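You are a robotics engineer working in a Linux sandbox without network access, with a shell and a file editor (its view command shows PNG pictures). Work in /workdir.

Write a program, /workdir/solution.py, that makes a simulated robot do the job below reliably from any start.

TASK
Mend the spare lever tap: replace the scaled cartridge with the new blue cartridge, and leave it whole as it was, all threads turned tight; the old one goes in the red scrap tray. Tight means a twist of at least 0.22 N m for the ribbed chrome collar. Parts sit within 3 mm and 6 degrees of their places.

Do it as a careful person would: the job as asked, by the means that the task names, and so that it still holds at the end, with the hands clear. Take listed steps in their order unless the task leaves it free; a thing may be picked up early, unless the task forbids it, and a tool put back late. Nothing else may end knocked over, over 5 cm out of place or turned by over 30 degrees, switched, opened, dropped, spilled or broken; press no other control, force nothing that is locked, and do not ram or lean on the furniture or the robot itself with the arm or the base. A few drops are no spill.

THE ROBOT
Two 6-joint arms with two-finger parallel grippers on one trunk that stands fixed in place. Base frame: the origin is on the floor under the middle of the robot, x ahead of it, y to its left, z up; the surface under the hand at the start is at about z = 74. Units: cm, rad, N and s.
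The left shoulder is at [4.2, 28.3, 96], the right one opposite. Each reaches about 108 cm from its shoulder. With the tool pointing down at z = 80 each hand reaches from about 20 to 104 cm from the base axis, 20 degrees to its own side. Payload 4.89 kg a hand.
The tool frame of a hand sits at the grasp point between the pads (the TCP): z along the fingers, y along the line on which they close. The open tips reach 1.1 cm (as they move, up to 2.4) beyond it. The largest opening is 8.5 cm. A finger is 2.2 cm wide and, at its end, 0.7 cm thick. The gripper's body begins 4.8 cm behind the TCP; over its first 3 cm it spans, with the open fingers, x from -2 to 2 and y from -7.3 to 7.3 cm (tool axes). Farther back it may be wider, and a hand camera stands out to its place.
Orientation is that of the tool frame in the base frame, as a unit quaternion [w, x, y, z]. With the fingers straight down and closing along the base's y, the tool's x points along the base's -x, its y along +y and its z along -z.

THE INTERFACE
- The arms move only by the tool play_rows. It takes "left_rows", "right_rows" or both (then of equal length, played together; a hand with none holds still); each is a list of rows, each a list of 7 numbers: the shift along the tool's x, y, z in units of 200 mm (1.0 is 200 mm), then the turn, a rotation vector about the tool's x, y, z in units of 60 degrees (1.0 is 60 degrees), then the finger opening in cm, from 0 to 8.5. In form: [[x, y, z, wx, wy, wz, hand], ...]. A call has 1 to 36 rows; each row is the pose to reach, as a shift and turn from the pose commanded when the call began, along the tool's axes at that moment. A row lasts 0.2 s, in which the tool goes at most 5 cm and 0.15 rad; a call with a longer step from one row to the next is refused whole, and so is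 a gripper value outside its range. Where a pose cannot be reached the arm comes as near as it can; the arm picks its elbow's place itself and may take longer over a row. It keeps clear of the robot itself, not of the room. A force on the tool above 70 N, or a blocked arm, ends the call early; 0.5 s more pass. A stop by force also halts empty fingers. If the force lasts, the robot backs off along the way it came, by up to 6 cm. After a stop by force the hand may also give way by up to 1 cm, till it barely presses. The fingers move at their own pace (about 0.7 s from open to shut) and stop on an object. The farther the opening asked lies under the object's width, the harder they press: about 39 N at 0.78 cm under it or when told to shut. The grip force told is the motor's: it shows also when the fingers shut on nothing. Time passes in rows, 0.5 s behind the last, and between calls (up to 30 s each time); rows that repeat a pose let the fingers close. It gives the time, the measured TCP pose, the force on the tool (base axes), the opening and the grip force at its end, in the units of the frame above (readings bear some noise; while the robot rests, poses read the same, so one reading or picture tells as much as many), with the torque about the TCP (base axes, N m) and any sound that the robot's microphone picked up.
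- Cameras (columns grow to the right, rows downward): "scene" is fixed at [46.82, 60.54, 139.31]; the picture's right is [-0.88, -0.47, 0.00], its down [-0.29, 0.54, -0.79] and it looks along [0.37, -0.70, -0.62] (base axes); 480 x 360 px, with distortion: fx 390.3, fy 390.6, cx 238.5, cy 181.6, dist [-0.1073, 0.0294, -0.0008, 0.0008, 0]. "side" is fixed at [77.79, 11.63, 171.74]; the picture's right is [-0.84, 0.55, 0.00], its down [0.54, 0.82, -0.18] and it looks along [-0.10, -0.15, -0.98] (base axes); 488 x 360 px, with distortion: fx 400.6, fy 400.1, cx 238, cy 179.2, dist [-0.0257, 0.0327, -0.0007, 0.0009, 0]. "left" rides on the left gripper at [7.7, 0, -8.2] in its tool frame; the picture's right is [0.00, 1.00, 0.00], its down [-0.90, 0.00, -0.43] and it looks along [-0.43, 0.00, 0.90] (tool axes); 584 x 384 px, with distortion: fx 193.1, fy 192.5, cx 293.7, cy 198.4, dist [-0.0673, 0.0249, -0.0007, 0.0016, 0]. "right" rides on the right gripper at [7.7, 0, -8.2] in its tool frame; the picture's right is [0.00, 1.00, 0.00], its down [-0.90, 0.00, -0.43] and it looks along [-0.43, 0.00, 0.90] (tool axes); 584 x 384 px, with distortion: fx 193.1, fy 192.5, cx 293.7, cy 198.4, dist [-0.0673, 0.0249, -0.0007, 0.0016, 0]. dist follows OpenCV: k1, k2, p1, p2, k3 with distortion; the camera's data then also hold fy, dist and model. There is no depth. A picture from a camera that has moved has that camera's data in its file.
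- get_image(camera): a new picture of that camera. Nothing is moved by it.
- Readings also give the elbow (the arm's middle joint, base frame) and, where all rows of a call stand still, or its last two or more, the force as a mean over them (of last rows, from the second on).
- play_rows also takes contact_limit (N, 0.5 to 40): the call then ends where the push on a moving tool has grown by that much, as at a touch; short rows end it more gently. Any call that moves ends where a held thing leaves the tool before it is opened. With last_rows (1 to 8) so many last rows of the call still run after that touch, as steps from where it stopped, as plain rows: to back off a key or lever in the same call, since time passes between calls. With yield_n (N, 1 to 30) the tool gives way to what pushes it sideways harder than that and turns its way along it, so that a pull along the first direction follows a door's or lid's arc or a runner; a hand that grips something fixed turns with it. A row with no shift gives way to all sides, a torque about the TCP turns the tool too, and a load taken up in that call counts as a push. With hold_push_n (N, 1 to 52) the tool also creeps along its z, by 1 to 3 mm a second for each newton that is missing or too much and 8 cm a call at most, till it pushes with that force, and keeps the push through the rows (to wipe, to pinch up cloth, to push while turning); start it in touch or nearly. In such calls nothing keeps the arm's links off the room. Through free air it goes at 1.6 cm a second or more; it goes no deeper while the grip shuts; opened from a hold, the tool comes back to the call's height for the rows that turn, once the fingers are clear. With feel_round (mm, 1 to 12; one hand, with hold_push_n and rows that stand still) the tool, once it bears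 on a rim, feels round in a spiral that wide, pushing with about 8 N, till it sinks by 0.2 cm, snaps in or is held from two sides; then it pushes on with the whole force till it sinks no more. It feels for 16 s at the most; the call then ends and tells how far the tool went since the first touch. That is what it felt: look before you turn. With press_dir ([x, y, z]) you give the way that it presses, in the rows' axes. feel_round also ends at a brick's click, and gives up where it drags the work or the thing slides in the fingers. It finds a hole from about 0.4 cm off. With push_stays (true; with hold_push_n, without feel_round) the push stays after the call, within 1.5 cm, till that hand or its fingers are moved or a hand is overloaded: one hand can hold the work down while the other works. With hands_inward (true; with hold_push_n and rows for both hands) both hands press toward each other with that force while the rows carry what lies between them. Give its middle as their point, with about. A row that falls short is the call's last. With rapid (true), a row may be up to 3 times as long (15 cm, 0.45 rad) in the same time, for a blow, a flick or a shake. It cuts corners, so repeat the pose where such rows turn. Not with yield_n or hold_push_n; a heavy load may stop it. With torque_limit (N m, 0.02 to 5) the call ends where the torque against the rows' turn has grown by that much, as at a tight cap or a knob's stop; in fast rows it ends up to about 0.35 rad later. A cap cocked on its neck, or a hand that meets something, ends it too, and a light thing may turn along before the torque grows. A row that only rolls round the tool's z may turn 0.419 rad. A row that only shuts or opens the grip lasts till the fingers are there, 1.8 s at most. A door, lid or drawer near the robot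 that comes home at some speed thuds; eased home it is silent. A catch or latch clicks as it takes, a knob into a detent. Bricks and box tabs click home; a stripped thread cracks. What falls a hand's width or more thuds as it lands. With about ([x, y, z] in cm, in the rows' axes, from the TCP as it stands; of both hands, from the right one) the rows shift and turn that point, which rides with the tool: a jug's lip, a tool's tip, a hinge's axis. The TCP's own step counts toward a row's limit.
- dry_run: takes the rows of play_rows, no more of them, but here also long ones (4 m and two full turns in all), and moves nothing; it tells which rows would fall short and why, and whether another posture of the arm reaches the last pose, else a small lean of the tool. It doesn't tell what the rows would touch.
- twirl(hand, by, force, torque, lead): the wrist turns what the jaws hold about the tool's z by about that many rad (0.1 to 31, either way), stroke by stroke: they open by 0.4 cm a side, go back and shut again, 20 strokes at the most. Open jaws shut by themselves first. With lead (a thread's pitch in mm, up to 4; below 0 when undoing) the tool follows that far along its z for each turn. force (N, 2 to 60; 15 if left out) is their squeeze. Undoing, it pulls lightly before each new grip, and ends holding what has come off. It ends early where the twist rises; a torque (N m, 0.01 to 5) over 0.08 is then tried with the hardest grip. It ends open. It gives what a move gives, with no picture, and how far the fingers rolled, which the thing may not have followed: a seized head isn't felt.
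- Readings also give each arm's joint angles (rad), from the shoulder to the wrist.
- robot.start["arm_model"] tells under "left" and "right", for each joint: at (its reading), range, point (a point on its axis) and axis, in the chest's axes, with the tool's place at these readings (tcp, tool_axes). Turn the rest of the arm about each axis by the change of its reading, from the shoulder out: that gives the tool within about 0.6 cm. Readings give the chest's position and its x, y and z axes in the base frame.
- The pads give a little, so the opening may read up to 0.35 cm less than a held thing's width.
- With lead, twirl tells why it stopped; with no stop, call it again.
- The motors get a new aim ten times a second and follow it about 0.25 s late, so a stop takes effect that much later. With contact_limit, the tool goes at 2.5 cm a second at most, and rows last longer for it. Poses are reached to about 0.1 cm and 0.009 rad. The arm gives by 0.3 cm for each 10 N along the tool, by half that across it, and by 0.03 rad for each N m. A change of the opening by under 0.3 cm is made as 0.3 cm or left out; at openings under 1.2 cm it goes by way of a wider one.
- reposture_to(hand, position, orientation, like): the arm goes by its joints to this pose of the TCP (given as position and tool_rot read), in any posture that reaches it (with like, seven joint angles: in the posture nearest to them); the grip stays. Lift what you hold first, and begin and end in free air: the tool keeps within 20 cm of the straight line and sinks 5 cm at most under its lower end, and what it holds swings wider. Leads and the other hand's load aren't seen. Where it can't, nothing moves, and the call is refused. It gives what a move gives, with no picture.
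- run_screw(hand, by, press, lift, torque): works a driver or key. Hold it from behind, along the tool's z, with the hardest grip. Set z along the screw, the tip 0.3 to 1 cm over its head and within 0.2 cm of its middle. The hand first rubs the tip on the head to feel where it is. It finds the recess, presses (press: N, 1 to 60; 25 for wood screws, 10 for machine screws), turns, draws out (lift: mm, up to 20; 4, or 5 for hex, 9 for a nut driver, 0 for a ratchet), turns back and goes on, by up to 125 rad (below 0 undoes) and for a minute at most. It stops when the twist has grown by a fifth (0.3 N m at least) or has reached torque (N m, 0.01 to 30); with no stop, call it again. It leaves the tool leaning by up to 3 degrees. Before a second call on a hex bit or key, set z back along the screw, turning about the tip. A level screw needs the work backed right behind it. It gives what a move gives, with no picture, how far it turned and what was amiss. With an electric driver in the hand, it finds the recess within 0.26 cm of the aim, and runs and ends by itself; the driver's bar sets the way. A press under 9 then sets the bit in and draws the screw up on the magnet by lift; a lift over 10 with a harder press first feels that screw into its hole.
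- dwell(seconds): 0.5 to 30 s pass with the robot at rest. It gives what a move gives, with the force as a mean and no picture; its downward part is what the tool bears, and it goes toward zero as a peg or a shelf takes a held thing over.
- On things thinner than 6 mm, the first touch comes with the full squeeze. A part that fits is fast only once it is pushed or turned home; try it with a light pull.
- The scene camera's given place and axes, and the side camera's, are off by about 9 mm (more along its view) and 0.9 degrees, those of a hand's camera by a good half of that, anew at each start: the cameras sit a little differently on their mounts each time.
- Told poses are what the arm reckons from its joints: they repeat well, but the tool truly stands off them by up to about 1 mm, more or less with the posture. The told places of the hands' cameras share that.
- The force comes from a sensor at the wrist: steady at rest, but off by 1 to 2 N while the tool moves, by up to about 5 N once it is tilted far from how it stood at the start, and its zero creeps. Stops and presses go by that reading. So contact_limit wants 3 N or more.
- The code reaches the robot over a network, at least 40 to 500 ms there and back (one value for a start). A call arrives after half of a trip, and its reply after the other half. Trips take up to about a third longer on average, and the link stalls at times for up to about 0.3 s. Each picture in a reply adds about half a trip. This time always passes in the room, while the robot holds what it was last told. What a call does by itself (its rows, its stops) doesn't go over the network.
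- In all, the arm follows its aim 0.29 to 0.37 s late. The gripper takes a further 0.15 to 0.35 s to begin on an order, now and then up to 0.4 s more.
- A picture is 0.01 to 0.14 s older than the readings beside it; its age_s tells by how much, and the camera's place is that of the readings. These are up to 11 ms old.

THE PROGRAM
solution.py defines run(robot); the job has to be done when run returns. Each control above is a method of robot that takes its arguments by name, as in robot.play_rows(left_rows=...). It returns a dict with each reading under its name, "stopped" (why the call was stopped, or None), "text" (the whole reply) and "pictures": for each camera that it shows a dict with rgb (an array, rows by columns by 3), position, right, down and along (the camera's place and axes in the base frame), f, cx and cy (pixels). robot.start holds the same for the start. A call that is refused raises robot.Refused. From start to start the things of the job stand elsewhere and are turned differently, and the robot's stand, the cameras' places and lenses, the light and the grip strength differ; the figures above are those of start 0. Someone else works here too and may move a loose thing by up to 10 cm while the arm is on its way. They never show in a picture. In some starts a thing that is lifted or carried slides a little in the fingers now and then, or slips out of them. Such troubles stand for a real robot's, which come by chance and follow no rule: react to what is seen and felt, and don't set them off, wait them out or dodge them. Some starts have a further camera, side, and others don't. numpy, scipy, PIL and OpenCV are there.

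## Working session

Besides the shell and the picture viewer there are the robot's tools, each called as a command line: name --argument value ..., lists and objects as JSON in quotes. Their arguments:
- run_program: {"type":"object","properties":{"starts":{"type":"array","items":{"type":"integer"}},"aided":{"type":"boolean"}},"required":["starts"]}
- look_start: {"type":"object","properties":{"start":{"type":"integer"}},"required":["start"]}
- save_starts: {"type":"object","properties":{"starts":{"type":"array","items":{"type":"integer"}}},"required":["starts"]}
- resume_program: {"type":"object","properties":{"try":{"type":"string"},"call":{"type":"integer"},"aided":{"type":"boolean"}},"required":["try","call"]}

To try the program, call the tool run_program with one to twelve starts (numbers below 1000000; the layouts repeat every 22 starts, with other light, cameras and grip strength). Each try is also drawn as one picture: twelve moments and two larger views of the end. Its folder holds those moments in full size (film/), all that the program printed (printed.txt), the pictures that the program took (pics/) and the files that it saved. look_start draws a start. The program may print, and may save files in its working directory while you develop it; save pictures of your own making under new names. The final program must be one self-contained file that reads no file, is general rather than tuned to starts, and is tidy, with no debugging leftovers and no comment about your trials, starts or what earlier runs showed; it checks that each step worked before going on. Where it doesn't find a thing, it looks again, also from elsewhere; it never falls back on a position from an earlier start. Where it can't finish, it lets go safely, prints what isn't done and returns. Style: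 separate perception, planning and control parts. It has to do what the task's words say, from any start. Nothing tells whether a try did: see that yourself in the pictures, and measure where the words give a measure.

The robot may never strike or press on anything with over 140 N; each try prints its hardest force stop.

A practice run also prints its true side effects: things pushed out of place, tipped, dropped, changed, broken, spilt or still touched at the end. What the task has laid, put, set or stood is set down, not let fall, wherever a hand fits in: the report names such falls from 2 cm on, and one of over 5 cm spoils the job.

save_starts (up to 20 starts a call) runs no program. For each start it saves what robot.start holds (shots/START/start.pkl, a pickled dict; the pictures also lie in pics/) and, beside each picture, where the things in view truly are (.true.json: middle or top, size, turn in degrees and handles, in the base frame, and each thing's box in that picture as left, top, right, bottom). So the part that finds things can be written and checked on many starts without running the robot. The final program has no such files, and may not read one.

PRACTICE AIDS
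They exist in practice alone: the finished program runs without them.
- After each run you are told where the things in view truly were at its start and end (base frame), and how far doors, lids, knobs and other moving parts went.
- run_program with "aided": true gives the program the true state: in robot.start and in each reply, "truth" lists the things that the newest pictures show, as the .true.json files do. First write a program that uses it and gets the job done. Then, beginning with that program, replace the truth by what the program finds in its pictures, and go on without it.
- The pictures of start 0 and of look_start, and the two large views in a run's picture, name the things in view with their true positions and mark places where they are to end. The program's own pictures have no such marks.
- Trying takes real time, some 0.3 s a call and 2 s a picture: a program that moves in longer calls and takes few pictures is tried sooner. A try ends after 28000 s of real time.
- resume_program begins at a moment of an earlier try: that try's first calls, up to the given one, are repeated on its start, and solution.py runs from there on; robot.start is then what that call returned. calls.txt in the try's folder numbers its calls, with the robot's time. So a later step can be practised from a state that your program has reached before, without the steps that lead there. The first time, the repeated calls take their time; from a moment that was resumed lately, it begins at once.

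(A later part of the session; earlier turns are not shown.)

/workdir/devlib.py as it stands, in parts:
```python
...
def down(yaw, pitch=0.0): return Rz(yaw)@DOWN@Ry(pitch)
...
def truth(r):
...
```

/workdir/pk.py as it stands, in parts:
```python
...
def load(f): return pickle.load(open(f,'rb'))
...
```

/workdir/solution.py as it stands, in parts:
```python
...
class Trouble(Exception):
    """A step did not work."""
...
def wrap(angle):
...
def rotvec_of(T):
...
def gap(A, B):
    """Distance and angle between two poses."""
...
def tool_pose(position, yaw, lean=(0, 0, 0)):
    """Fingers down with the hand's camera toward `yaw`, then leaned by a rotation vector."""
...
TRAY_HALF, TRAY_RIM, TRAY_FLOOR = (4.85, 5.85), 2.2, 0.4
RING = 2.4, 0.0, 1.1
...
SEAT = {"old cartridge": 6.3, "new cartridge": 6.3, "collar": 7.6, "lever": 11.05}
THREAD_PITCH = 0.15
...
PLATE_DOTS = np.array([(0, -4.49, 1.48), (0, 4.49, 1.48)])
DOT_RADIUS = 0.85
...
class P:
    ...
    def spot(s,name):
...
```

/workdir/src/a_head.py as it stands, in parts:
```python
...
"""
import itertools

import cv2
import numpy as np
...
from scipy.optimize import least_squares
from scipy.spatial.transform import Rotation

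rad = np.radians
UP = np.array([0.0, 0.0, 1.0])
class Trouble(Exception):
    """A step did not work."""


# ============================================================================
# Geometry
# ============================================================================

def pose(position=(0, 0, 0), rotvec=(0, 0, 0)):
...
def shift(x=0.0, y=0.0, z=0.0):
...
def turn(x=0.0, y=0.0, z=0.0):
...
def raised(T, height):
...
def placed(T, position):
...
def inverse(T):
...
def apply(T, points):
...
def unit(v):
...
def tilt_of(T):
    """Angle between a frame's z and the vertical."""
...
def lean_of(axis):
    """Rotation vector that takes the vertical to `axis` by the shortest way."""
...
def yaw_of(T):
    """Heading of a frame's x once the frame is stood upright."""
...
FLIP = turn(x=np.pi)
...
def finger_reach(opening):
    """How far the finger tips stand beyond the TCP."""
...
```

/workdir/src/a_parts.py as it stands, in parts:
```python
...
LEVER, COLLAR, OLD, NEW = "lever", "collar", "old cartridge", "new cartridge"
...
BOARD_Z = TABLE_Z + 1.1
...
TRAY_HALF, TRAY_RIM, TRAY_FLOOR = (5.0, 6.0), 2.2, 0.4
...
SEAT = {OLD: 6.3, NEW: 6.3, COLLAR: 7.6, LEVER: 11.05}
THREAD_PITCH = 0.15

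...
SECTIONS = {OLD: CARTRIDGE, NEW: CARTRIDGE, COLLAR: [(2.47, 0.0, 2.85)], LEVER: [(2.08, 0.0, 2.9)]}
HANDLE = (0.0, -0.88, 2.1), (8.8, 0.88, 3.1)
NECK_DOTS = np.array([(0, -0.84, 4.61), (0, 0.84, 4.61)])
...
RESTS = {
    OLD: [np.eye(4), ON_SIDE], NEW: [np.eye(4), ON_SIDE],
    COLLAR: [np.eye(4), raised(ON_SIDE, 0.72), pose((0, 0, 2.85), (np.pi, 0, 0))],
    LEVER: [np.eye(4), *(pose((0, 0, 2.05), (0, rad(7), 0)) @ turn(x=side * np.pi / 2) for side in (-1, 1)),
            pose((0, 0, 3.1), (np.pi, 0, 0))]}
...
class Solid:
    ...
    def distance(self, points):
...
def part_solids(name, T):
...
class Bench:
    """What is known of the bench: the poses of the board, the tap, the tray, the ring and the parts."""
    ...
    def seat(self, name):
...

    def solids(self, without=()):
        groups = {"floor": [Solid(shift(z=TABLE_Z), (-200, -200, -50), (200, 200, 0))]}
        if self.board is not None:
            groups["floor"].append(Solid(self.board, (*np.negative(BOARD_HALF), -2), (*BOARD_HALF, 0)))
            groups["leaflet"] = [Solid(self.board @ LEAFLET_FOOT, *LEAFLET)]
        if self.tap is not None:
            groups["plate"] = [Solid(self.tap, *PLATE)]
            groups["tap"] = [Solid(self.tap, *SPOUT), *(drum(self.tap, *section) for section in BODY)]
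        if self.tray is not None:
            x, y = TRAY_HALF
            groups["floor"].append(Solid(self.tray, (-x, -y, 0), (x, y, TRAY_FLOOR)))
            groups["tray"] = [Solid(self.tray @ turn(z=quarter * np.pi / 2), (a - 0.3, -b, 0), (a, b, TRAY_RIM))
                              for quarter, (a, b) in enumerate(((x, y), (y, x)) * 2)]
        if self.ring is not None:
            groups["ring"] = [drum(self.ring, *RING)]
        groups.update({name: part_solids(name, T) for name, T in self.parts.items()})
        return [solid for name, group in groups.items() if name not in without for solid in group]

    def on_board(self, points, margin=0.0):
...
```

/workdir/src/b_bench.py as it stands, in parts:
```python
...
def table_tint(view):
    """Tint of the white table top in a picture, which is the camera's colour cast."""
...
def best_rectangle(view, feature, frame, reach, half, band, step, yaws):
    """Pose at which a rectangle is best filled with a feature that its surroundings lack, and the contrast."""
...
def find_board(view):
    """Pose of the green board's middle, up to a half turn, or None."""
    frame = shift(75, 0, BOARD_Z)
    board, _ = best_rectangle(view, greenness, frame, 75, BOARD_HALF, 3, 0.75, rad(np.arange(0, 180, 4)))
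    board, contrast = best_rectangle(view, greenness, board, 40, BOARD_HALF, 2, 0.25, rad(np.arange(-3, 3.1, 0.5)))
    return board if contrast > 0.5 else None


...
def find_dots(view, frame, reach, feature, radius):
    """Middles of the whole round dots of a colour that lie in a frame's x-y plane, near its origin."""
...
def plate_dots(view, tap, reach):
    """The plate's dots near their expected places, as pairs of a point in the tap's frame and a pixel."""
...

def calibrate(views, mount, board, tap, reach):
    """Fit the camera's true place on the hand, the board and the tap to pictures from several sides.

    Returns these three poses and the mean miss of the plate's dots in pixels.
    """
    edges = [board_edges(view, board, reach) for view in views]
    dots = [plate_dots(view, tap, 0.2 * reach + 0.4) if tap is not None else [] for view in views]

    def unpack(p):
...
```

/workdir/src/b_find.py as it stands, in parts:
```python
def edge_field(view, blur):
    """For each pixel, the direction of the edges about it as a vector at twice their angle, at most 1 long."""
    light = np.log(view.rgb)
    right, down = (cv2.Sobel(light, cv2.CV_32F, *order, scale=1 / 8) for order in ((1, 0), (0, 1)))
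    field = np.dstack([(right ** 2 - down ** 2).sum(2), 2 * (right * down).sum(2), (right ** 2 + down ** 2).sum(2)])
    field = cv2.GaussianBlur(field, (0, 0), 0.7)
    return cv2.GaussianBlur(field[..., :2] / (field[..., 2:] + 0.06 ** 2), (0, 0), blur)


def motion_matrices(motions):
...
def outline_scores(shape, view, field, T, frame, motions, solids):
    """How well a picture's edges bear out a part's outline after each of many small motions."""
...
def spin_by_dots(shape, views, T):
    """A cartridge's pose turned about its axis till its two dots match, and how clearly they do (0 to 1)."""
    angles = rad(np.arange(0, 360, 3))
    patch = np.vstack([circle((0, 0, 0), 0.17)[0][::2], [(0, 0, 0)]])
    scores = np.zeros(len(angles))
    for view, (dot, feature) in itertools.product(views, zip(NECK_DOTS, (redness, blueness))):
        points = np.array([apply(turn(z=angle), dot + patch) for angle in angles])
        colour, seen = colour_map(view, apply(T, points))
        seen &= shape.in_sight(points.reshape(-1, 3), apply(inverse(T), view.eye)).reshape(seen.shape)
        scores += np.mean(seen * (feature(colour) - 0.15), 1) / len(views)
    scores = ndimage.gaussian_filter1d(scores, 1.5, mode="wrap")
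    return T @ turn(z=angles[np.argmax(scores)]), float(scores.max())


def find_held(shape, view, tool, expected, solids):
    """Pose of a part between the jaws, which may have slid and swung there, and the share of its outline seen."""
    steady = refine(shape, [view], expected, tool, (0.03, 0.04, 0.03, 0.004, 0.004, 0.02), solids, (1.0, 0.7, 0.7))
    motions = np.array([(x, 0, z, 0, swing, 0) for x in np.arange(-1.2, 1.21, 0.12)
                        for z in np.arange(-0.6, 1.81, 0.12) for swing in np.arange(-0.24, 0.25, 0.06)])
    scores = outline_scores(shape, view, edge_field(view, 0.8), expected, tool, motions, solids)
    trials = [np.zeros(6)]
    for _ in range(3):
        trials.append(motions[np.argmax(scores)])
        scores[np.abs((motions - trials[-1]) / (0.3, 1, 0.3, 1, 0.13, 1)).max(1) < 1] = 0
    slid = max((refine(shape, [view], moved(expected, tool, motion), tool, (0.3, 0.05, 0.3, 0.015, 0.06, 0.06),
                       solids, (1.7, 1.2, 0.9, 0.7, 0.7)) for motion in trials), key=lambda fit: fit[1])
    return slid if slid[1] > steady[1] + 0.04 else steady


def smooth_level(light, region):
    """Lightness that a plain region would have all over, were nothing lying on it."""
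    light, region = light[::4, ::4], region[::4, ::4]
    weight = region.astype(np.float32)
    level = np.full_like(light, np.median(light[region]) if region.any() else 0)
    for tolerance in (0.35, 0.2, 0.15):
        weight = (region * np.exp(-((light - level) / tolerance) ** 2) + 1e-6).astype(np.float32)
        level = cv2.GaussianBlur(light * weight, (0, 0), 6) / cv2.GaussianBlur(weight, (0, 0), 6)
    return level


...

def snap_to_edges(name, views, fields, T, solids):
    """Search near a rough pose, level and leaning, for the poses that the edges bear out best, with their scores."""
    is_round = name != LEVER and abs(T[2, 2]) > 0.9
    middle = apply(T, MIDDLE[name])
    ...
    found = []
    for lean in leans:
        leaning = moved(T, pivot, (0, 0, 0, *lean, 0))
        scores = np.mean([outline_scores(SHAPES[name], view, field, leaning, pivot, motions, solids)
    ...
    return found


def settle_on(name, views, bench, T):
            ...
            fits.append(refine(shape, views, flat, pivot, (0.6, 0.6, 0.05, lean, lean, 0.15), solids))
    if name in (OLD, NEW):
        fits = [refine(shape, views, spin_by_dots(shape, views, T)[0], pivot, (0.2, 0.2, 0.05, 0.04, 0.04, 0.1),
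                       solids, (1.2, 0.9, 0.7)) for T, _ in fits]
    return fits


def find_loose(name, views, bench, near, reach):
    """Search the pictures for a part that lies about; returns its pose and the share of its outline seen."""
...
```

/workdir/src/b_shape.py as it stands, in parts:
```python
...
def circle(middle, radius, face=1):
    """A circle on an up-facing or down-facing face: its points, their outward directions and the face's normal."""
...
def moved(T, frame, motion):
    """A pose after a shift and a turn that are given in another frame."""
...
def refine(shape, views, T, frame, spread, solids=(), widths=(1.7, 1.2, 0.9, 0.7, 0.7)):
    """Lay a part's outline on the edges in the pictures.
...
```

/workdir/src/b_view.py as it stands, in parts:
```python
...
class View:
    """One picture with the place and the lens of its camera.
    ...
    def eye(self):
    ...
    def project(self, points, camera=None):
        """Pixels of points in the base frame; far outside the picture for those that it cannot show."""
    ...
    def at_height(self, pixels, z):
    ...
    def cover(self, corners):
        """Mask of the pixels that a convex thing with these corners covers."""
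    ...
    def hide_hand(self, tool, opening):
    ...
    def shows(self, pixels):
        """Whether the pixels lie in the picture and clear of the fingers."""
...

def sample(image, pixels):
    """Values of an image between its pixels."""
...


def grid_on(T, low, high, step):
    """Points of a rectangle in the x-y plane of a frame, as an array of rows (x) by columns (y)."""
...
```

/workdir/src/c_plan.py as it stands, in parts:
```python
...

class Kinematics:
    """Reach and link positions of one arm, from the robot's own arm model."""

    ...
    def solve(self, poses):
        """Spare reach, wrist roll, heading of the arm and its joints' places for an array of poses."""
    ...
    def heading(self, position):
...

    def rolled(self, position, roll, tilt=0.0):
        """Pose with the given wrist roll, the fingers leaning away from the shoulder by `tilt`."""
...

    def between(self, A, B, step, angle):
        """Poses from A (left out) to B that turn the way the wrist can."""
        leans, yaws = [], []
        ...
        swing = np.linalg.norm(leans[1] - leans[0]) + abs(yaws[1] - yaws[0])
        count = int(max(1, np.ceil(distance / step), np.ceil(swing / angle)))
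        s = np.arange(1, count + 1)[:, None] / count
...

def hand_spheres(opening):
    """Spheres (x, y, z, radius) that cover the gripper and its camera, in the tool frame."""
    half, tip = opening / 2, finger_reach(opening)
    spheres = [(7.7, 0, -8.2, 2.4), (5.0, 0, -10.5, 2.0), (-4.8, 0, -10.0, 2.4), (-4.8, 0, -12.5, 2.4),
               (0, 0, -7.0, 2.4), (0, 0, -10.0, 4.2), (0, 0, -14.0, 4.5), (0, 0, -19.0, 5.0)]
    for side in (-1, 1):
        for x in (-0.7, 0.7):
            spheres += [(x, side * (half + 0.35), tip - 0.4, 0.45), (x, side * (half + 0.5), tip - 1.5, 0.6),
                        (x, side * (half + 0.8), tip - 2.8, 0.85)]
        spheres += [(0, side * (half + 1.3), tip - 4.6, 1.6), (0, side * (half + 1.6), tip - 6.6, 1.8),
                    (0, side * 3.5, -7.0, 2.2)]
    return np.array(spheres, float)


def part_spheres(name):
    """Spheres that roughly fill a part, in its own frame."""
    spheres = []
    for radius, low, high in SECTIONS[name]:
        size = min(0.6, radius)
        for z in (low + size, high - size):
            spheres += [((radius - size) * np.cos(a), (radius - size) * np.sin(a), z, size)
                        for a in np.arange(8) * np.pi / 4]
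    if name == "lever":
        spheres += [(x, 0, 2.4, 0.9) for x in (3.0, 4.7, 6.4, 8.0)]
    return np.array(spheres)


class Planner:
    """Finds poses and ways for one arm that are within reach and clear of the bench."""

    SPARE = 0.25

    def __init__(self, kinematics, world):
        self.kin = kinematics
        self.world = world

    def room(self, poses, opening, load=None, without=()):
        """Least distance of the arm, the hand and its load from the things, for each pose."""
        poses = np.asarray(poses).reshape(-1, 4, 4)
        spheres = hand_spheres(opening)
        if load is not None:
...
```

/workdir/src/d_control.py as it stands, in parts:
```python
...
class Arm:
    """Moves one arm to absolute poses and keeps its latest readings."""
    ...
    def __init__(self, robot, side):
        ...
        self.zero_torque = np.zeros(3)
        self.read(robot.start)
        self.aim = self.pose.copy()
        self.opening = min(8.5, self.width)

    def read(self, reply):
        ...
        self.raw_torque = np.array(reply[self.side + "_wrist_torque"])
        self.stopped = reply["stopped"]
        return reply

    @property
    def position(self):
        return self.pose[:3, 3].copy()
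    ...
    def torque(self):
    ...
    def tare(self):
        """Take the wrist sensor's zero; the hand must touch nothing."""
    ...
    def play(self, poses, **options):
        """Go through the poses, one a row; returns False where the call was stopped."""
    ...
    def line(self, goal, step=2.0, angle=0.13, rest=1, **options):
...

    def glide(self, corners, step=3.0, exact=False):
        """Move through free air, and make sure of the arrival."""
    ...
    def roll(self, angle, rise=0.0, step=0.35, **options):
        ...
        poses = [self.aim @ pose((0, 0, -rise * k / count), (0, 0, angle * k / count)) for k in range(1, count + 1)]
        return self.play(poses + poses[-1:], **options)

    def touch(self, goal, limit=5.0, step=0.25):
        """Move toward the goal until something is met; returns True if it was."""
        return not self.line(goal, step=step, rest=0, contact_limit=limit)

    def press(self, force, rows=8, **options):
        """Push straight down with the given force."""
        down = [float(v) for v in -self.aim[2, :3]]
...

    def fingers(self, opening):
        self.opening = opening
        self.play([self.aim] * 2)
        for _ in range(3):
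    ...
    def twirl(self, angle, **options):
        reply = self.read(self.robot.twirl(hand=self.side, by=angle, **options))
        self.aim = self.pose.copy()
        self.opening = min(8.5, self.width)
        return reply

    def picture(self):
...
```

```bash
cd /workdir; cp src/c_plan.py old/c_plan_v1.py; python - <<'E'
s=open('/workdir/src/c_plan.py').read()
s=s[:s.index('def hand_spheres')]
s+='''def hand_spheres(opening):
    """Spheres (x, y, z, radius) that cover the gripper and its camera, in the tool frame."""
    half, tip = opening / 2, finger_reach(opening)
    spheres = [(7.7, 0, -8.2, 2.4), (5.0, 0, -10.5, 2.0), (-4.8, 0, -10.0, 2.4), (-4.8, 0, -12.5, 2.4),
               (0, 0, -7.0, 2.4), (0, 0, -10.0, 4.2), (0, 0, -14.0, 4.5), (0, 0, -19.0, 5.0)]
    for side in (-1, 1):
        for x in (-0.7, 0.7):
            spheres += [(x, side * (half + 0.35), tip - 0.45, 0.45), (x, side * (half + 0.5), tip - 1.5, 0.6),
                        (x, side * (half + 0.8), tip - 2.8, 0.85)]
        spheres += [(0, side * (half + 1.3), tip - 4.6, 1.4), (0, side * (half + 1.6), tip - 6.6, 1.8),
                    (0, side * 3.5, -7.0, 2.2)]
    return np.array(spheres, float)


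def part_spheres(name, T):
    """Spheres that roughly fill a part at a pose."""
    spheres = [(0, 0, 0.5, 0.5)] + [(x, 0, 2.5, 0.8) for x in (3.0, 4.3, 5.6, 6.9, 8.1) * (name == LEVER)]
    for radius, low, high in SECTIONS[name]:
        angles = np.arange(0, 2 * np.pi, 1.1 / radius)
        spheres += [((radius - 0.5) * np.cos(a), (radius - 0.5) * np.sin(a), z, 0.5)
                    for z in {low + 0.5, high - 0.5} for a in angles]
    spheres = np.array(spheres)
    return np.column_stack([apply(T, spheres[:, :3]), spheres[:, 3]])


def clearance(poses, spheres, solids):
    """Least distance from the solids of spheres that ride on each of many poses."""
    centres = spheres[:, :3] @ poses[:, :3, :3].transpose(0, 2, 1) + poses[:, None, :3, 3]
    return np.min([(solid.distance(centres) - spheres[:, 3]).min(1) for solid in solids], 0)


def opening_for(width):
    return max(width + 2.2, 4.5)


def top_grasp(name, height, tilt=0.0, spin=0.0):
    """The tool in a part's frame: from above, with the TCP on its axis, tilted toward the hand's camera."""
    return Grasp(pose((0, 0, height + 0.8 * abs(np.sin(tilt))), spin * UP) @ turn(y=tilt) @ FLIP, WIDTH[name])


def fitting_grasps(name):
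    """Grasps in which a loose part can be brought to its place."""
    if name == LEVER:
        return [top_grasp(name, GRIP_HEIGHT[name], 0, spin) for spin in (0, np.pi)]
    tilts = [0] if name == COLLAR else rad(np.arange(-20, 26, 5))
    return [top_grasp(name, GRIP_HEIGHT[name], tilt) for tilt in tilts]


def turning_grasps(name):
    """Grasps from all sides, in which a fallen part can be taken and turned over."""
    holds = [(shift(z=height), WIDTH[name]) for height in HOLD_HEIGHTS[name]]
    if name == LEVER:
        holds += [(pose((0, 0, 0.7), (0, 0, np.pi / 2)), WIDTH[name]), (pose((4.2, 0, 2.55), (np.pi / 2, 0, 0)), 0.6)]
    grasps = []
    for (frame, width), angle, spin in itertools.product(holds, np.arange(32) * np.pi / 16, (0, np.pi)):
        tool = frame @ turn(y=angle) @ turn(z=spin) @ FLIP @ shift(z=0.9 - finger_reach(width))
        if all(clearance(np.array([tool, tool @ shift(z=-2)]), hand_spheres(opening),
                         part_solids(name, np.eye(4))).min() > 0.1 for opening in (width + 1.0, opening_for(width))):
            grasps.append(Grasp(tool, width))
    return grasps


def spun(name, T):
    """The poses that a part cannot be told from by its shape."""
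    if name == LEVER:
        return T[None]
    level = T @ turn(z=np.arctan2(-T[2, 1], -T[2, 0]))
    return np.array([level @ turn(z=angle) for angle in np.arange(24) * np.pi / 12])


def shortest_path(cost, first, last, rise):
    """Cheapest path through a grid of steps by heights, as pairs of indices, and its cost."""
    index = np.arange(cost.size).reshape(cost.shape)
    rows, columns = cost.shape
    links = []
    for di, dj in ((0, 1), (1, 0), (1, 1), (1, -1), (1, 2), (1, -2), (2, 1), (2, -1)):
        a = index[:rows - di, max(0, -dj):columns - max(0, dj)].ravel()
        b = a + di * columns + dj
        links.append((np.hypot(di, rise * dj) * (cost.flat[a] + cost.flat[b]) / 2, a, b))
    weights, a, b = map(np.concatenate, zip(*links))
    totals, before = dijkstra(csr_matrix((weights, (a, b)), (cost.size,) * 2), False, index[0, first], True)
    path = [index[-1, last]]
    while before[path[-1]] >= 0:
        path.append(before[path[-1]])
    return np.unravel_index(path[::-1], cost.shape), totals[path[0]]


class Planner:
    """Finds poses and ways for one arm that are within reach and clear of the bench."""

    SPARE, APPROACH, BARRED = 0.25, 4.5, 1e6

    def __init__(self, kinematics, bench):
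        self.kin, self.bench = kinematics, bench
        self.failed = []

    def room(self, poses, opening, load=None, without=()):
        """Least distance of the arm, the hand and its load from the things, for each pose."""
        poses = np.asarray(poses).reshape(-1, 4, 4)
        spheres = np.vstack([hand_spheres(opening)] + ([part_spheres(*load)] if load else []))
        state, solids = self.kin.solve(poses), self.bench.solids(without)
        links = np.stack([state["outer"], state["inner"],
                          *(state["end"] + s * (state["elbow"] - state["end"]) for s in (0, 0.25, 0.5, 0.75))], 1)
        return np.minimum(clearance(poses, spheres, solids),
                          np.min([solid.distance(links).min(1) for solid in solids], 0) - 6.5)

    def way(self, start, goal, opening, load=None):
        """Poses along a clear way between two free poses, or None. A load is kept low."""
        least = min(0.4, self.room([start, goal], opening, load).min() - 0.2)
        spare = min(self.SPARE, self.kin.spare([start, goal])) - 0.15
        low, high = sorted([start[2, 3], goal[2, 3]])
        heights = np.arange(low, max(high + 4, BOARD_Z + 24), 0.5)
        ends = [int(np.argmin(np.abs(heights - T[2, 3]))) for T in (start, goal)]
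        middle = self.kin.between(start, goal, 99, 99, 2)[0]
        for back, aside in ((0, 0), (6, 0), (3, 8), (3, -8), (14, 0), (8, 16), (8, -16)):
            offset = apply(turn(z=self.kin.heading(middle[:3, 3])), (-back, aside, 0))
            corners = [start, shift(*offset) @ middle, goal]
            track = np.array([start] + [T for A, B in zip(corners, corners[1:])
                                        for T in self.kin.between(A, placed(B, (*B[:2, 3], A[2, 3])), 1.0, 0.065)])
            poses = np.repeat(track[:, None], len(heights), 1)
            poses[:, :, 2, 3] = heights
            poses[0, ends[0]], poses[-1, ends[1]] = start, goal
            room = self.room(poses, opening, load).reshape(poses.shape[:2])
            state = self.kin.solve(poses)
            cost = 1 + 25 * np.maximum(1.5 - room, 0) ** 2 + (0.25 if load else 0) * (heights - low)
            cost[(room < least) | (state["spare"].reshape(room.shape) < spare)] = 10 * self.BARRED
            path, total = shortest_path(cost, *ends, 0.5)
            if total < self.BARRED and np.abs(np.diff(state["roll"].reshape(room.shape)[path])).max() < 1:
                return list(poses[path][1:])
        return None

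    def lift(self, tool, opening, load):
        """Height by which to raise a part that has just been gripped, so that it comes clear."""
        heights = np.arange(1.2, 8, 0.3)
        clear = self.room([raised(tool, height) for height in heights], opening, load) > 0.7
        return heights[np.argmax(clear)]

    def effort(self, tools, name, width):
        """Cost of opening or shutting the jaws about a part at each of many tool poses; infinite where it can't be."""
        shape = tools.shape[:-2]
        tools = tools.reshape(-1, 4, 4)
        cost = np.full(len(tools), np.inf)
        tilt = np.arccos(np.clip(-tools[:, 2, 2], -1, 1))
        backs = tools @ shift(z=-self.APPROACH)
        spare = np.min([self.kin.solve(poses)["spare"] for poses in (tools, backs, shift(z=1.5) @ tools)], 0)
        k = np.flatnonzero((spare > self.SPARE) & (tilt < rad(62)))
        floor = self.bench.solids(only=("floor", "plate"))
        k = k[clearance(tools[k], hand_spheres(width), floor) > 0.1]
        if len(k):
            opening = opening_for(width)
            sides = clearance(tools[k], hand_spheres(opening), self.bench.solids(("floor", "plate", name)))
            room = np.minimum(*(self.room(poses[k], opening, None, (name,)) for poses in (tools, backs)))
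            cost[k] = np.where(room > 0.1, (tilt[k] / 0.6) ** 2 + 1 / (0.2 + np.abs(sides)) + 0.5 / (0.3 + spare[k])
                               + 0.03 * self.kin.solve(tools[k])["roll"] ** 2, np.inf)
        for T in self.failed:
            same = (np.linalg.norm(tools[:, :3, 3] - T[:3, 3], axis=1) < 2)
            cost += 3 * (same & (np.einsum("nij,ij->n", tools[:, :3, :3], T[:3, :3]) > 2.85))
        return cost.reshape(shape)

    def on_tap_grasp(self, name, roll=0.0, height=None):
        """The tool from straight above about a part on the tap, at about a wrist roll."""
        T = self.bench.parts[name]
        if name != LEVER:
            return self.kin.rolled(apply(T, (0, 0, height or GRIP_HEIGHT[name])), roll)
        tools = np.array([T @ grasp.tool for grasp in fitting_grasps(name)])
        return tools[np.argmin(np.abs(self.kin.solve(tools)["roll"]))]

    def over_tap(self, name, held, height, near):
        """Tool pose that holds a part on the tap's axis, and its cost. Round parts are spun to suit the arm."""
        T = self.bench.tap @ shift(z=height)
        if name == LEVER:
            tools = (T @ inverse(held))[None]
        else:
            start = placed(turn(z=yaw_of(near @ held)), T[:3, 3])
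            tools = np.array([start @ turn(z=angle) for angle in np.arange(-18, 18) * np.pi / 18]) @ inverse(held)
        cost = self.effort(tools, name, WIDTH[name]) + 0.2 * (3 - np.einsum("nij,ij->n", tools[:, :3, :3], near[:3, :3]))
        return tools[np.argmin(cost)], cost.min()

    def in_tray(self, held, near):
        """Tool pose that sets the old cartridge on the tray's floor, standing or lying, and its cost."""
        rest = RESTS[OLD][0] if abs(held[2, 2]) > 0.8 else RESTS[OLD][1] @ turn(z=np.arctan2(held[2, 1], held[2, 0]))
        offsets = np.array(list(itertools.product((-1.5, 0, 1.5), (-2, 0, 2))))
        parts = np.array([self.bench.tray @ pose((x, y, TRAY_FLOOR), (0, 0, yaw)) @ shift(-3 * rest[0, 2]) @ rest
                          for x, y in offsets for yaw in np.arange(36) * np.pi / 18])
        tools = parts @ inverse(held)
        cost = self.effort(tools, OLD, WIDTH[OLD]) + 0.2 * (3 - np.einsum("nij,ij->n", tools[:, :3, :3], near[:3, :3]))
        room = clearance(parts, part_spheres(OLD, np.eye(4)), self.bench.solids(("floor", OLD)))
        cost += np.where(room > 0.5, 1 / np.maximum(room, 0.5), np.inf)
        return tools[np.argmin(cost)], cost.min()

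    def old_grasp(self):
        """The least tilted grasp of the old cartridge in the tap that also reaches into the tray."""
        T = self.bench.parts[OLD]
        options = []
        for tilt in rad(np.arange(0, 26, 5)):
            tool = self.kin.rolled(apply(T, (0, 0, TOP_GRIP_HEIGHT + 0.8 * np.sin(tilt))), 0, tilt)
            options.append((min(self.in_tray(inverse(tool) @ T, tool)[1], 20) + 2 * tilt, tool))
        return min(options, key=lambda option: option[0])[1]

    def fitting_grasp(self, name):
        """The best tool pose at which to take a loose part to its place, or None."""
        grasps = fitting_grasps(name) + (turning_grasps(name) if name == OLD else [])
        tools = spun(name, self.bench.parts[name])[None] @ np.array([grasp.tool for grasp in grasps])[:, None]
        picks = self.effort(tools, name, WIDTH[name])
        options = [(np.inf, None)]
        for k in np.argsort(picks.min(1))[:24]:
            if np.isfinite(picks[k].min()):
                tool, held = tools[k, np.argmin(picks[k])], inverse(grasps[k].tool)
                _, cost = self.in_tray(held, tool) if name == OLD else self.over_tap(name, held, HOVER[name] - 1.2, tool)
                options.append((picks[k].min() + cost + (k >= len(fitting_grasps(name))), tool))
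        return min(options, key=lambda option: option[0])[1]

    def spots(self, name, wanted, spacing, count):
        """Places on the board that are well within reach, with up to `wanted` cm of room, near the tap."""
        points = grid_on(self.bench.board, (-9.5, -27), (9.5, 27), 1.0).reshape(-1, 3)
        free = np.min([solid.distance(points + UP) for solid in self.bench.solids(("floor", name))], 0)
        spare = self.kin.solve([self.kin.rolled(point + 3 * UP, 0) for point in points])["spare"]
        score = np.minimum(free, wanted) + 0.5 * np.minimum(spare, 3) - 9 * (spare < 0.8) - 9 * (free < 3.2)
        score -= 0.12 * np.linalg.norm(points - self.bench.tap[:3, 3], axis=1)
        chosen = []
        for _ in range(count):
            chosen.append(points[np.argmax(score)])
            score[np.linalg.norm(points - chosen[-1], axis=1) < spacing] = -np.inf
        return chosen

    def site_costs(self, name, parts):
        """Cost of each of many poses for leaving a part there."""
        spheres = part_spheres(name, np.eye(4))
        room = clearance(parts, spheres, self.bench.solids(("floor", name)))
        on_green = [self.bench.on_board(apply(T, spheres[:, :3]), 1.2).all() for T in parts]
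        return np.where(room > 0.8, 4 / np.clip(room, 0.8, 4) + 0.8 * np.logical_not(on_green), np.inf)

    def parking(self, name, held, near):
        """Tool pose that stands a held part on the board, out of the way."""
        yaw = yaw_of(near @ held)
        parts = np.array([pose(spot, (0, 0, yaw + angle)) for spot in self.spots(name, 5, 2, 25)
                          for angle in np.arange(-12, 12) * np.pi / 12])
        tools = parts @ inverse(held)
        cost = self.effort(shift(z=0.3) @ tools, name, WIDTH[name]) + self.site_costs(name, parts)
        cost += 0.3 * (3 - np.einsum("nij,ij->n", tools[:, :3, :3], near[:3, :3]))
        cost += 0.06 * np.linalg.norm(parts[:, :2, 3] - self.bench.tap[:2, 3], axis=1)
        return tools[np.argmin(cost)] if np.isfinite(cost.min()) else None

    def is_parked(self, name):
        """Whether a loose part stands upright, out of the way, where it can be taken."""
        T = self.bench.parts[name]
        room = clearance(T[None], part_spheres(name, np.eye(4)), self.bench.solids(("floor", name)))[0]
        return (tilt_of(T) < 0.3 and T[2, 3] < BOARD_Z + 0.6 and room > 0.5 and not self.bench.in_tray(T[:3, 3])
                and self.fitting_grasp(name) is not None)

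    def leaning(self, name, parts, tool, most):
        """Tool poses that set a part down leaning by up to `most`, so that it falls into the given poses."""
        tools = parts @ tool
        leans = np.array([lean_of(-T[:3, 2]) for T in tools])
        size = np.linalg.norm(leans, axis=1, keepdims=True) + 1e-9
        motions = np.column_stack([parts[:, :3, 3] * 0, -leans * np.clip(size - 0.55, 0, most) / size])
        pivots = motion_matrices(np.column_stack([parts[:, :3, 3], 0 * leans]))
        parts_now = pivots @ motion_matrices(motions) @ np.linalg.inv(pivots) @ parts
        lowest = (parts_now[:, 2, :3] @ SHAPES[name].points[::23].T).min(1) + parts_now[:, 2, 3]
        parts_now[:, 2, 3] += BOARD_Z - lowest
        return parts_now @ tool, np.linalg.norm(motions, axis=1)

    def turn_over(self, name):
        """The first move toward standing a part upright on a free spot, or None.

        A move is a tool pose to take it at, its width there, a tool pose to leave it at and the pose that it gets.
        """
        grasps = turning_grasps(name)
        sites = [(k, pose(spot, (0, 0, yaw)) @ shift(-2 * rest[0, 2]) @ rest) for spot in self.spots(name, 9, 7, 4)
                 for k, rest in enumerate(RESTS[name][:-1] if name in (LEVER, COLLAR) else RESTS[name])
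                 for yaw in np.arange(16) * np.pi / 8]
        upright, parts = np.array([k == 0 for k, _ in sites]), np.array([T for _, T in sites])
        site_costs, here = self.site_costs(name, parts), spun(name, self.bench.parts[name])
        most = np.where(upright & (name in (LEVER, COLLAR)), 0.6, 0.12)[:, None]
        firsts, takes, puts, tools = [], [], [], []
        for grasp in grasps:
            firsts.append(self.effort(here @ grasp.tool, name, grasp.width))
            takes.append(self.effort(parts @ grasp.tool, name, grasp.width))
            options = [self.leaning(name, parts, grasp.tool, share * most) for share in (0, 0.5, 1)]
            costs = np.array([self.effort(poses, name, grasp.width) + 8 * lean ** 2 for poses, lean in options])
            puts.append(costs.min(0) + site_costs)
            tools.append(np.array([poses for poses, _ in options])[costs.argmin(0), np.arange(len(parts))])
        firsts, takes, puts = map(np.array, (firsts, takes, puts))
        ready = np.min([self.effort(parts @ grasp.tool, name, grasp.width) for grasp in fitting_grasps(name)], 0)
        onward = np.where(upright, np.minimum(ready, 6), np.inf)
        onward = np.where(upright, onward, 3 + (takes + (puts + onward).min(1, keepdims=True)).min(0))
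        total = firsts.min(1, keepdims=True) + puts + onward
        if not np.isfinite(total.min()):
            return None
        g, site = np.unravel_index(np.argmin(total), total.shape)
        return here[np.argmin(firsts[g])] @ grasps[g].tool, grasps[g].width, tools[g][site], parts[site]

    def vantages(self, target, distance, count, load=None):
        """Tool poses from which the hand's camera sees a point from different sides."""
        options = []
        for roll, tilt, extra in itertools.product(rad([0, 55, -55, 110, -110, 160, -160]), (0, 0.35, 0.6), (0, 4, 8)):
            tool = self.kin.rolled(target, roll, tilt) @ shift(z=-distance - extra)
            options.append((tool, apply(tool, (7.7, 0, -8.2)), 0.15 * tilt + 0.02 * extra + 0.02 * abs(roll)))
        tools, eyes, cost = map(np.array, zip(*options))
        sight = target + np.linspace(0.2, 1, 16)[:, None, None] * (eyes - target)
        cost += 0.4 * (np.min([solid.distance(sight) for solid in self.bench.solids()], (0, 1)) < 0.8)
        cost[(self.kin.solve(tools)["spare"] < 2 * self.SPARE) | (self.room(tools, 8.5, load) < 1.5)] = np.inf
        directions, apart, chosen = unit(eyes - target), np.full(len(tools), 0.6), []
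        while len(chosen) < count and np.isfinite(cost.min()):
            k = np.argmin(cost - apart)
            chosen.append(tools[k])
            apart, cost[k] = np.minimum(apart, np.linalg.norm(directions - directions[k], axis=1)), np.inf
        return chosen
'''
s=s.replace('''    def between(self, A, B, step, angle):
        """Poses from A (left out) to B that turn the way the wrist can."""''','''    def between(self, A, B, step, angle, least=1):
        """Poses from A (left out) to B that turn the way the wrist can."""''').replace("int(max(1, np.ceil(distance","int(max(least, np.ceil(distance")
s=s.replace('''class Kinematics:''','''Grasp = namedtuple("Grasp", "tool width")

# Heights over a part's underside: of the TCP in a grasp from above, and of the pads in the other grasps.
GRIP_HEIGHT = {LEVER: 2.45, COLLAR: 2.4, OLD: 3.7, NEW: 3.7}
TOP_GRIP_HEIGHT = 4.75
HOLD_HEIGHTS = {LEVER: (0.9, 1.7), COLLAR: (1.1, 1.8), OLD: (1.8, 2.5), NEW: (1.8, 2.5)}

# Heights over the board at which the parts are lined up with the tap.
HOVER = {NEW: 9.9, COLLAR: 14.0, LEVER: 14.0}


class Kinematics:''')
open('/workdir/src/c_plan.py','w').write(s)

s=open('/workdir/src/a_head.py').read()
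s=s.replace("import itertools\n","import itertools\nfrom collections import namedtuple\n").replace("from scipy.spatial","from scipy.sparse import csr_matrix\nfrom scipy.sparse.csgraph import dijkstra\nfrom scipy.spatial")
s=s.replace('''    """A step did not work."""
''','''    """A step did not work."""


class Dropped(Trouble):
    """A part has left the jaws."""
''')
open('/workdir/src/a_head.py','w').write(s)

s=open('/workdir/src/a_parts.py').read()
s=s.replace("HANDLE = ","WIDTH = {OLD: 3.5, NEW: 3.5, COLLAR: 4.94, LEVER: 4.15}\nHANDLE = ",1)
s=s.replace("def solids(self, without=()):","def solids(self, without=(), only=None):")
s=s.replace("return [solid for name, group in groups.items() if name not in without for solid in group]","return [solid for name in only or groups if name not in without for solid in groups[name]]")
s=s.replace('''    def solids(self''','''    def move_tap(self, tap):
        """Note a new pose of the tap, which the parts on it follow."""
        for name in filter(self.is_on_tap, list(self.parts)):
            self.parts[name] = tap @ inverse(self.tap) @ self.parts[name]
        self.tap = tap

    def is_on_tap(self, name):
        """Whether a part sits straight on the tap, at its seat or a little short of it."""
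        if name not in self.parts:
            return False
        off = inverse(self.seat(name)) @ self.parts[name]
        return np.hypot(*off[:2, 3]) < 0.5 and -0.6 < off[2, 3] < SHORT_OF_SEAT[name] and tilt_of(off) < 0.15

    def solids(self''',1)
s=s.replace("THREAD_PITCH = 0.15","SHORT_OF_SEAT = {OLD: 2.0, NEW: 2.0, COLLAR: 1.1, LEVER: 0.7}\nTHREAD_PITCH, THREAD_TURNS = 0.15, 3.0")
open('/workdir/src/a_parts.py','w').write(s)
E
sed -n 1,60p runs/018_start1/printed.txt | cut -c1-170
```

```text
side right [1.5, 2.0]
grip [76.52 -9.   88.57] w 4.16 F [0.1 0.  0.5] Tz -0.01  ([73.1, -9.0, 87.7], -90.0, 0)
   text ['heard: pop']
pulled [76.54 -9.01 91.66] w 4.16 F [-0.2  0.4 -0.8] Tz -0.01  ([73.2, -9.0, 90.7], -90.0, 0)
spot lever (np.float64(9.0), np.float64(27.0), -1.5707963267948966, np.float64(5.162675915383917))
EVENT slide before_set [ 0.02 -0.01 -0.24] ([67.6, -32.7, 78.4], -180.0, 4) w 4.16
set [ 67.55 -36.03  77.66] w 4.16 F [ 0.  -0.1  1.2] Tz 0.00 STOP ([67.6, -32.7, 76.6], -180.0, 4)
  now ([67.6, -32.8, 76.6], -180.0, 0)
grip [76.5  -8.98 85.  ] w 4.97 F [-0.2  1.3  0.2] Tz 0.17  ([76.5, -9.0, 84.1], -90.0, 0)
test 2.58 [76.49 -8.98 85.43] w 5.0 F [ 0.3  0.2 -5.3] Tz 0.01  ([76.5, -9.0, 84.5], 114.0, 0)
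test 2.90 [76.49 -8.99 85.48] w 4.88 F [ 0.2  0.2 -5. ] Tz 0.02  ([76.5, -9.0, 84.6], -132.0, 0)
test 2.99 [76.51 -9.02 85.5 ] w 4.88 F [ 0.7 -0.8 -4.4] Tz -0.02  ([76.5, -9.0, 84.6], -97.0, 0)
test 3.09 [76.5  -9.04 85.71] w 4.88 F [ 0.1  0.3 -0.5] Tz 0.03  ([76.5, -9.0, 84.8], -63.0, 0)
spot collar (np.float64(0.0), np.float64(27.0), 0, np.float64(4.350548360181948))
set [ 76.48 -36.09  77.43] w 4.88 F [0.2 0.2 1.6] Tz 0.00 STOP ([76.5, -36.1, 76.5], -90.0, 0)
  now ([76.5, -36.1, 76.5], -89.0, 0)
old tilt 0
grip [76.45 -9.   86.15] w 3.44 F [-0.4 -0.5  0.1] Tz -0.01  ([76.5, -9.0, 84.4], -90.0, 0)
pull [76.45 -9.03 87.32] w 3.44 F [-0.2 -0.1 -7.9] Tz -0.02  ([76.5, -9.0, 85.6], -90.0, 0)
set [75.02  9.63 80.53] w 3.44 F [0.5 0.2 0.9] Tz -0.02 STOP ([75.1, 9.6, 78.8], -90.0, 0)
  now ([74.6, 9.7, 78.7], -90.0, 7)
new tilt 0
grip [ 81.93 -28.13  79.08] w 3.53 F [ 0.3 -0.4  0.5] Tz 0.00  ([82.1, -28.1, 78.3], -110.0, 8)
touch [76.46 -9.15 86.6 ] w 3.44 F [ 0.2  0.2 -0.2] Tz 0.04 STOP ([76.5, -9.1, 85.9], -106.0, 3)
half [76.46 -9.14 86.61] w 3.44 F [ 1.2 -1.9 -1.7] Tz 0.02  ([76.4, -9.1, 85.9], -107.0, 3)
 now ([76.4, -9.1, 85.9], -107.0, 2)
turned [76.51 -9.   87.55] w 3.47 F [ 0.4 -0.2  0.4] Tz -0.02  ([76.4, -9.0, 85.8], -90.0, 1)
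home [76.57 -8.96 86.19] w 3.47 F [-5.2 -2.4 29.4] Tz -0.07  ([76.5, -9.0, 84.4], -90.0, 0)
 now ([76.5, -9.0, 84.4], -90.0, 0)
grip [ 76.46 -36.12  77.54] w 5.0 F [0.  0.2 0.4] Tz 0.01  ([76.5, -36.1, 76.5], -89.0, 0)
touch [76.46 -9.   85.62] w 5.0 F [0.  0.5 1.5] Tz 0.02 STOP ([76.5, -9.0, 84.6], -68.0, 0)
start [76.47 -8.97 85.6 ] w 5.0 F [-1.  -0.2  5. ] Tz 0.03  ([76.5, -9.0, 84.6], -125.0, 0)
stroke [76.49 -9.03 85.28] w 5.0 F [-0.1  0.1  0.9] Tz 0.03  ([76.5, -9.0, 84.4], -51.0, 0)
stroke [76.5  -9.   85.14] w 4.91 F [ 0.5 -0.1  1. ] Tz 0.01  ([76.5, -9.0, 84.3], 22.0, 0)
stroke [76.5  -9.02 85.03] w 5.04 F [-1.5  0.   1.3] Tz 0.03  ([76.5, -9.0, 84.2], 96.0, 0)
strokthe twist at the wrist rose to the torque asked for [76.49 -9.01 84.95] w 7.2 F [-0.1 -0.1  0.8] Tz -0.02 STOP ([76.5, -9.0, 84.1], -93.0, 0)
tight [np.float64(0.01), np.float64(0.17), np.float64(0.42), np.float64(0.63)]
 now ([76.5, -9.0, 84.1], -93.0, 0) ([76.5, -9.0, 84.4], -90.0, 0) ([73.5, -9.0, 79.3], -90.0, 0)
grip [ 67.65 -36.16  77.48] w 4.16 F [ 0.2 -0.2  0.1] Tz -0.01  ([67.6, -32.8, 76.6], -179.0, 0)
touch [76.57 -8.97 89.63] w 4.16 F [ 0.2 -0.7 -0.7] Tz -0.01 STOP ([73.2, -9.0, 88.8], -90.0, 0)
press [76.6  -8.94 88.66] w 4.16 F [-1.5 -2.4  9. ] Tz -0.01  ([73.2, -9.0, 87.8], -90.0, 0)
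press [76.61 -8.94 88.64] w 4.16 F [-3.9 -3.7 20.3] Tz -0.01  ([73.2, -8.9, 87.8], -90.0, 0)
   text ['heard: snap']
press [76.57 -8.99 88.37] w 4.16 F [-6.8 -5.3 28.4] Tz 0.01  ([73.2, -9.0, 87.7], -91.0, 0)
press [76.68 -8.98 87.75] w 4.16 F [-5.3 -3.9 39.1] Tz 0.00  ([73.2, -9.0, 87.7], -91.0, 0)
pull [76.68 -8.98 87.75] w 4.16 F [ 3.   0.2 14.1] Tz 0.00  ([73.2, -9.0, 87.7], -91.0, 0)
```

```bash
cd /workdir; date; tail -3 src/c_plan.py; grep -n "Dropped\|is_on_tap" src/a_*.py | head; cp src/d_control.py old/d_control_v1.py
python - <<'E'
s=open('/workdir/src/d_control.py').read()
s=s.replace('''        self.stopped = reply["stopped"]
        return reply
''','''        self.stopped = reply["stopped"]
        if self.stopped and "left the tool" in self.stopped:
            self.aim = self.pose.copy()
            raise Dropped("the part slipped out of the jaws")
''')
a=s.index('    def glide'); b=s.index('    def roll')
s=s[:a]+'''    def glide(self, way, exact=False):
        """Follow closely spaced poses through free air, and make sure of the arrival."""
        poses, goal = [self.aim], way[-1]
        for T, following in zip(way, way[1:] + [None]):
            if following is None or np.any(np.array(gap(poses[-1], following)) > (2.1, 0.14)):
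                poses += self.kin.between(poses[-1], T, 3.0, 0.14)
        arrived = self.play(poses[1:] + [goal])
        for _ in range(3):
            distance, angle = gap(self.pose, goal)
            if not arrived or distance > 1.5 or angle > 0.1:
                self.aim = self.pose.copy()
                raise Trouble(f"the {self.side} hand did not get to {goal[:3, 3].round(1)}")
            if distance < (0.06 if exact else 0.2) and angle < (0.008 if exact else 0.015):
                return
            self.aim = self.pose.copy()
            arrived = self.line(goal)

'''+s[b:]
s=s.replace('''        return self.play(poses + poses[-1:], **options)
''','''        return self.play(poses + poses[-1:], **options)

    def swing(self, point, angle, **options):
        """Turn clockwise about the vertical through a point."""
        angles = np.linspace(0, angle, 1 + int(np.ceil(abs(angle) / 0.1 + 1e-6)))[1:]
        poses = [pose(point, (0, 0, -a)) @ shift(*-point) @ self.aim for a in angles]
        return self.play(poses + poses[-1:], **options)
''',1)
s=s.replace('''        reply = self.read(self.robot.twirl(hand=self.side, by=angle, **options))
        self.aim = self.pose.copy()
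        self.opening = min(8.5, self.width)
        return reply
''','''        self.read(self.robot.twirl(hand=self.side, by=angle, **options))
        self.aim = self.pose.copy()
        self.opening = min(8.5, self.width)
''')
s=s.replace('''    def fingers(self, opening):
        self.opening = opening
''','''    def relax(self):
        """Take the push off what the hand has pressed."""
        self.line(self.pose)

    def fingers(self, opening):
        if opening == self.opening:
            return
        self.opening = opening
''')
s=s.replace('''        self.read(robot.start)
        self.aim = self.pose.copy()
''','''        self.read({**robot.start, "stopped": None})
        self.aim = self.pose.copy()
''')
s+='''

class Hand:
    """One arm with its camera and its planner: it looks for the parts, takes them and sets them down."""

    def __init__(self, arm, bench):
        self.arm, self.bench = arm, bench
        self.planner = Planner(arm.kin, bench)
        self.mount, self.white = np.eye(4), None
        self.load = None
        self.lost = {}

    def go(self, goal, exact=False):
        way = self.planner.way(self.arm.aim, goal, self.arm.width, self.load)
        if way is None:
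            raise Trouble(f"there is no clear way to {goal[:3, 3].round(1)}")
        self.arm.glide(way, exact)
        self.feel_load()

    def rise(self, height):
        self.arm.glide([raised(self.arm.aim, height)])

    def look(self):
        picture = self.arm.picture()
        if self.white is None:
            self.white = table_tint(View(picture))
        view = View(picture, self.mount, self.white)
        view.hide_hand(self.arm.pose, self.arm.width)
        return view

    def look_at(self, target, distance, count):
        """Pictures of a point from several sides."""
        views = []
        for tool in self.planner.vantages(target, distance, count, self.load):
            try:
                self.go(tool)
            except Dropped:
                raise
            except Trouble:
                continue
            if not self.load:
                self.arm.fingers(8.5)
            views.append(self.look())
        return views

    def lose(self, name, near):
        self.bench.parts.pop(name, None)
        self.lost[name] = near

    def locate(self, name):
        """Search for a lost part: on the tap, about where it was last, then all over the bench."""
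        bench, near = self.bench, self.lost[name]
        T = None
        if np.linalg.norm(near[:2] - bench.tap[:2, 3]) < 5:
            T = find_on_tap(name, self.look_at(apply(bench.tap, (0, 0, 11)), 9, 3), bench)
        others = [(0, 16), (0, -16), (14, 0), (6, 32), (6, -32), (-10, 0)]
        for target in [near * (1, 1, 0) + BOARD_Z * UP] + [apply(bench.board, (x, y, 0)) for x, y in others]:
            if T is None:
                T = self.search(name, self.look_at(target, 22, 3), target, 24)
        if T is None:
            raise Trouble(f"the {name} is nowhere to be seen")
        bench.parts[name] = T
        del self.lost[name]

    def search(self, name, views, target, reach):
        """Search pictures for a part, and make sure of it from close by; returns its pose or None."""
        T, share = find_loose(name, views, self.bench, target, reach) if views else (None, 0)
        if share < 0.3:
            return None
        place = apply(T, MIDDLE[name])
        self.bench.parts[name] = T
        try:
            close = self.look_at(place, 10, 3)
        finally:
            del self.bench.parts[name]
        T, share = find_loose(name, close or views, self.bench, place, 6)
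        return T if share > SURE else None

    def watch_tap(self, view):
        """Bring the tap's pose up to date from a picture; if it has gone from there, find it again."""
        hide_solids(view, self.bench.solids(("floor", "plate")))
        if self.load:
            hide_solids(view, part_solids(self.load[0], self.arm.pose @ self.load[1]))
        tap = follow_tap(view, self.bench.tap)
        if tap is None:
            tap = find_tap(self.look_at(self.bench.tap[:3, 3], 24, 4), self.bench.board)
            if tap is not None:
                self.bench.move_tap(tap)
            raise Trouble("the tap was not where it had been")
        self.bench.move_tap(tap)

    def watch(self, name):
        """Bring a part's pose up to date from a new picture, and return how it has moved."""
        view, before = self.look(), self.bench.parts[name]
        T, share = follow_part(name, view, self.bench)
        if share < SURE:
            self.lose(name, before[:3, 3])
            raise Trouble(f"the {name} was not where it had been")
        self.bench.parts[name] = T
        if name != LEVER:
            T = T @ turn(z=-rotvec_of(inverse(before) @ T)[2])
        return T @ inverse(before)

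    def feel_load(self):
        if self.load and self.arm.width < self.grip_width - 0.4 * min(self.grip_width, 3):
            raise Dropped("the jaws have closed on nothing")

    def watch_load(self):
        """Bring the held part's place in the jaws up to date from a new picture, which is returned."""
        self.feel_load()
        (name, held), view = self.load, self.look()
        T, share = find_held(name, view, self.arm.pose, self.arm.pose @ held, self.bench.solids(("floor", "leaflet")))
        if share > 0.35:
            self.load = name, inverse(self.arm.pose) @ T
        return view

    def line_up(self, tool, width):
        """Bring the open jaws to the start of their way in to a grasp."""
        before = tool @ shift(z=-Planner.APPROACH)
        if self.planner.room([self.arm.aim], opening_for(width))[0] > 0.5:
            self.arm.fingers(opening_for(width))
        self.go(before)
        self.arm.fingers(opening_for(width))

    def grip(self, tool, width):
        """Go in along the fingers and shut them on a part of known width."""
        arm = self.arm
        arm.glide([tool @ shift(z=-Planner.APPROACH)], exact=True)
        arm.tare()
        if arm.touch(tool, 6, 0.5) and gap(arm.pose, tool)[0] > 0.35:
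            problem = "the fingers met something on their way in"
        else:
            arm.fingers(0)
            if abs(arm.width - width) < 0.45:
                return
            problem = f"the jaws shut to {arm.width:.1f} cm instead of {width:.1f} cm"
        self.planner.failed.append(tool)
        self.let_go(width)
        raise Trouble(problem)

    def take(self, name):
        """Note that the gripped part moves with the hand from now on."""
        self.load = name, inverse(self.arm.pose) @ self.bench.parts.pop(name)
        self.grip_width = self.arm.width

    def pick(self, name, tool, width):
        self.line_up(tool, width)
        motion = self.watch(name)
        tool = motion @ tool
        if not np.isfinite(self.planner.effort(tool, name, width + 0.6)):
            raise Trouble(f"the {name} has shifted")
        try:
            self.grip(tool, width)
        except Trouble:
            self.lose(name, tool[:3, 3])
            raise
        self.take(name)
        self.lift()

    def lift(self):
        """Raise the held part clear of what it stood on or in."""
        arm = self.arm
        if arm.touch(raised(arm.aim, self.planner.lift(arm.aim, arm.width, self.load)), 16, 0.4):
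            name, held = self.load
            self.let_go(self.grip_width)
            self.lose(name, arm.position)
            raise Trouble(f"the {name} did not come up")
        self.watch_load()

    def let_go(self, width):
        """Open the jaws and draw them back."""
        self.load = None
        self.arm.fingers(opening_for(width))
        self.arm.line(self.arm.aim @ shift(z=-Planner.APPROACH), step=1.0)

    def set_down(self, tool, rests_at=None):
        """Lower the held part till it bears, let go of it and see where it stays."""
        arm = self.arm
        self.go(raised(tool, 1.2))
        name, held = self.load
        arm.tare()
        if not arm.touch(raised(tool, -0.7), 3.5, 0.2):
            self.rise(2)
            raise Trouble(f"the {name} met no floor")
        self.bench.parts[name] = arm.pose @ held if rests_at is None else rests_at
        self.let_go(self.grip_width)
        self.watch(name)

    def turn_over(self, name):
        """Make one move toward standing a fallen or badly placed part on a free spot."""
        move = self.planner.turn_over(name)
        if move is None:
            self.lose(name, self.bench.parts[name][:3, 3])
            raise Trouble(f"the {name} lies where it cannot be gripped")
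        take_at, width, leave_at, rests_at = move
        self.pick(name, take_at, width)
        self.set_down(leave_at, rests_at)

    def park(self):
        name, held = self.load
        tool = self.planner.parking(name, held, self.arm.aim)
        if tool is None or abs(self.grip_width - WIDTH[name]) > 1:
            tool = self.planner.right_below(self.arm.aim, name, held)
        self.set_down(tool)

    def stow(self, name):
        """See to it that a part that is off the tap stands upright on the board."""
        if self.load:
            self.park()
        for _ in range(4):
            if self.planner.is_parked(name):
                return
            self.turn_over(name)
        raise Trouble(f"the {name} would not stand")

    def fetch(self, name):
        """End up holding a loose part in a grasp that suits its place."""
        for _ in range(4):
            tool = self.planner.fitting_grasp(name)
            if tool is not None:
                return self.pick(name, tool, WIDTH[name])
            self.turn_over(name)
        raise Trouble(f"the {name} cannot be taken the right way round")
'''
open('/workdir/src/d_control.py','w').write(s)

s=open('/workdir/src/b_find.py').read()
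s=s.replace('def edge_field','''SURE = 0.38


def edge_field''',1)
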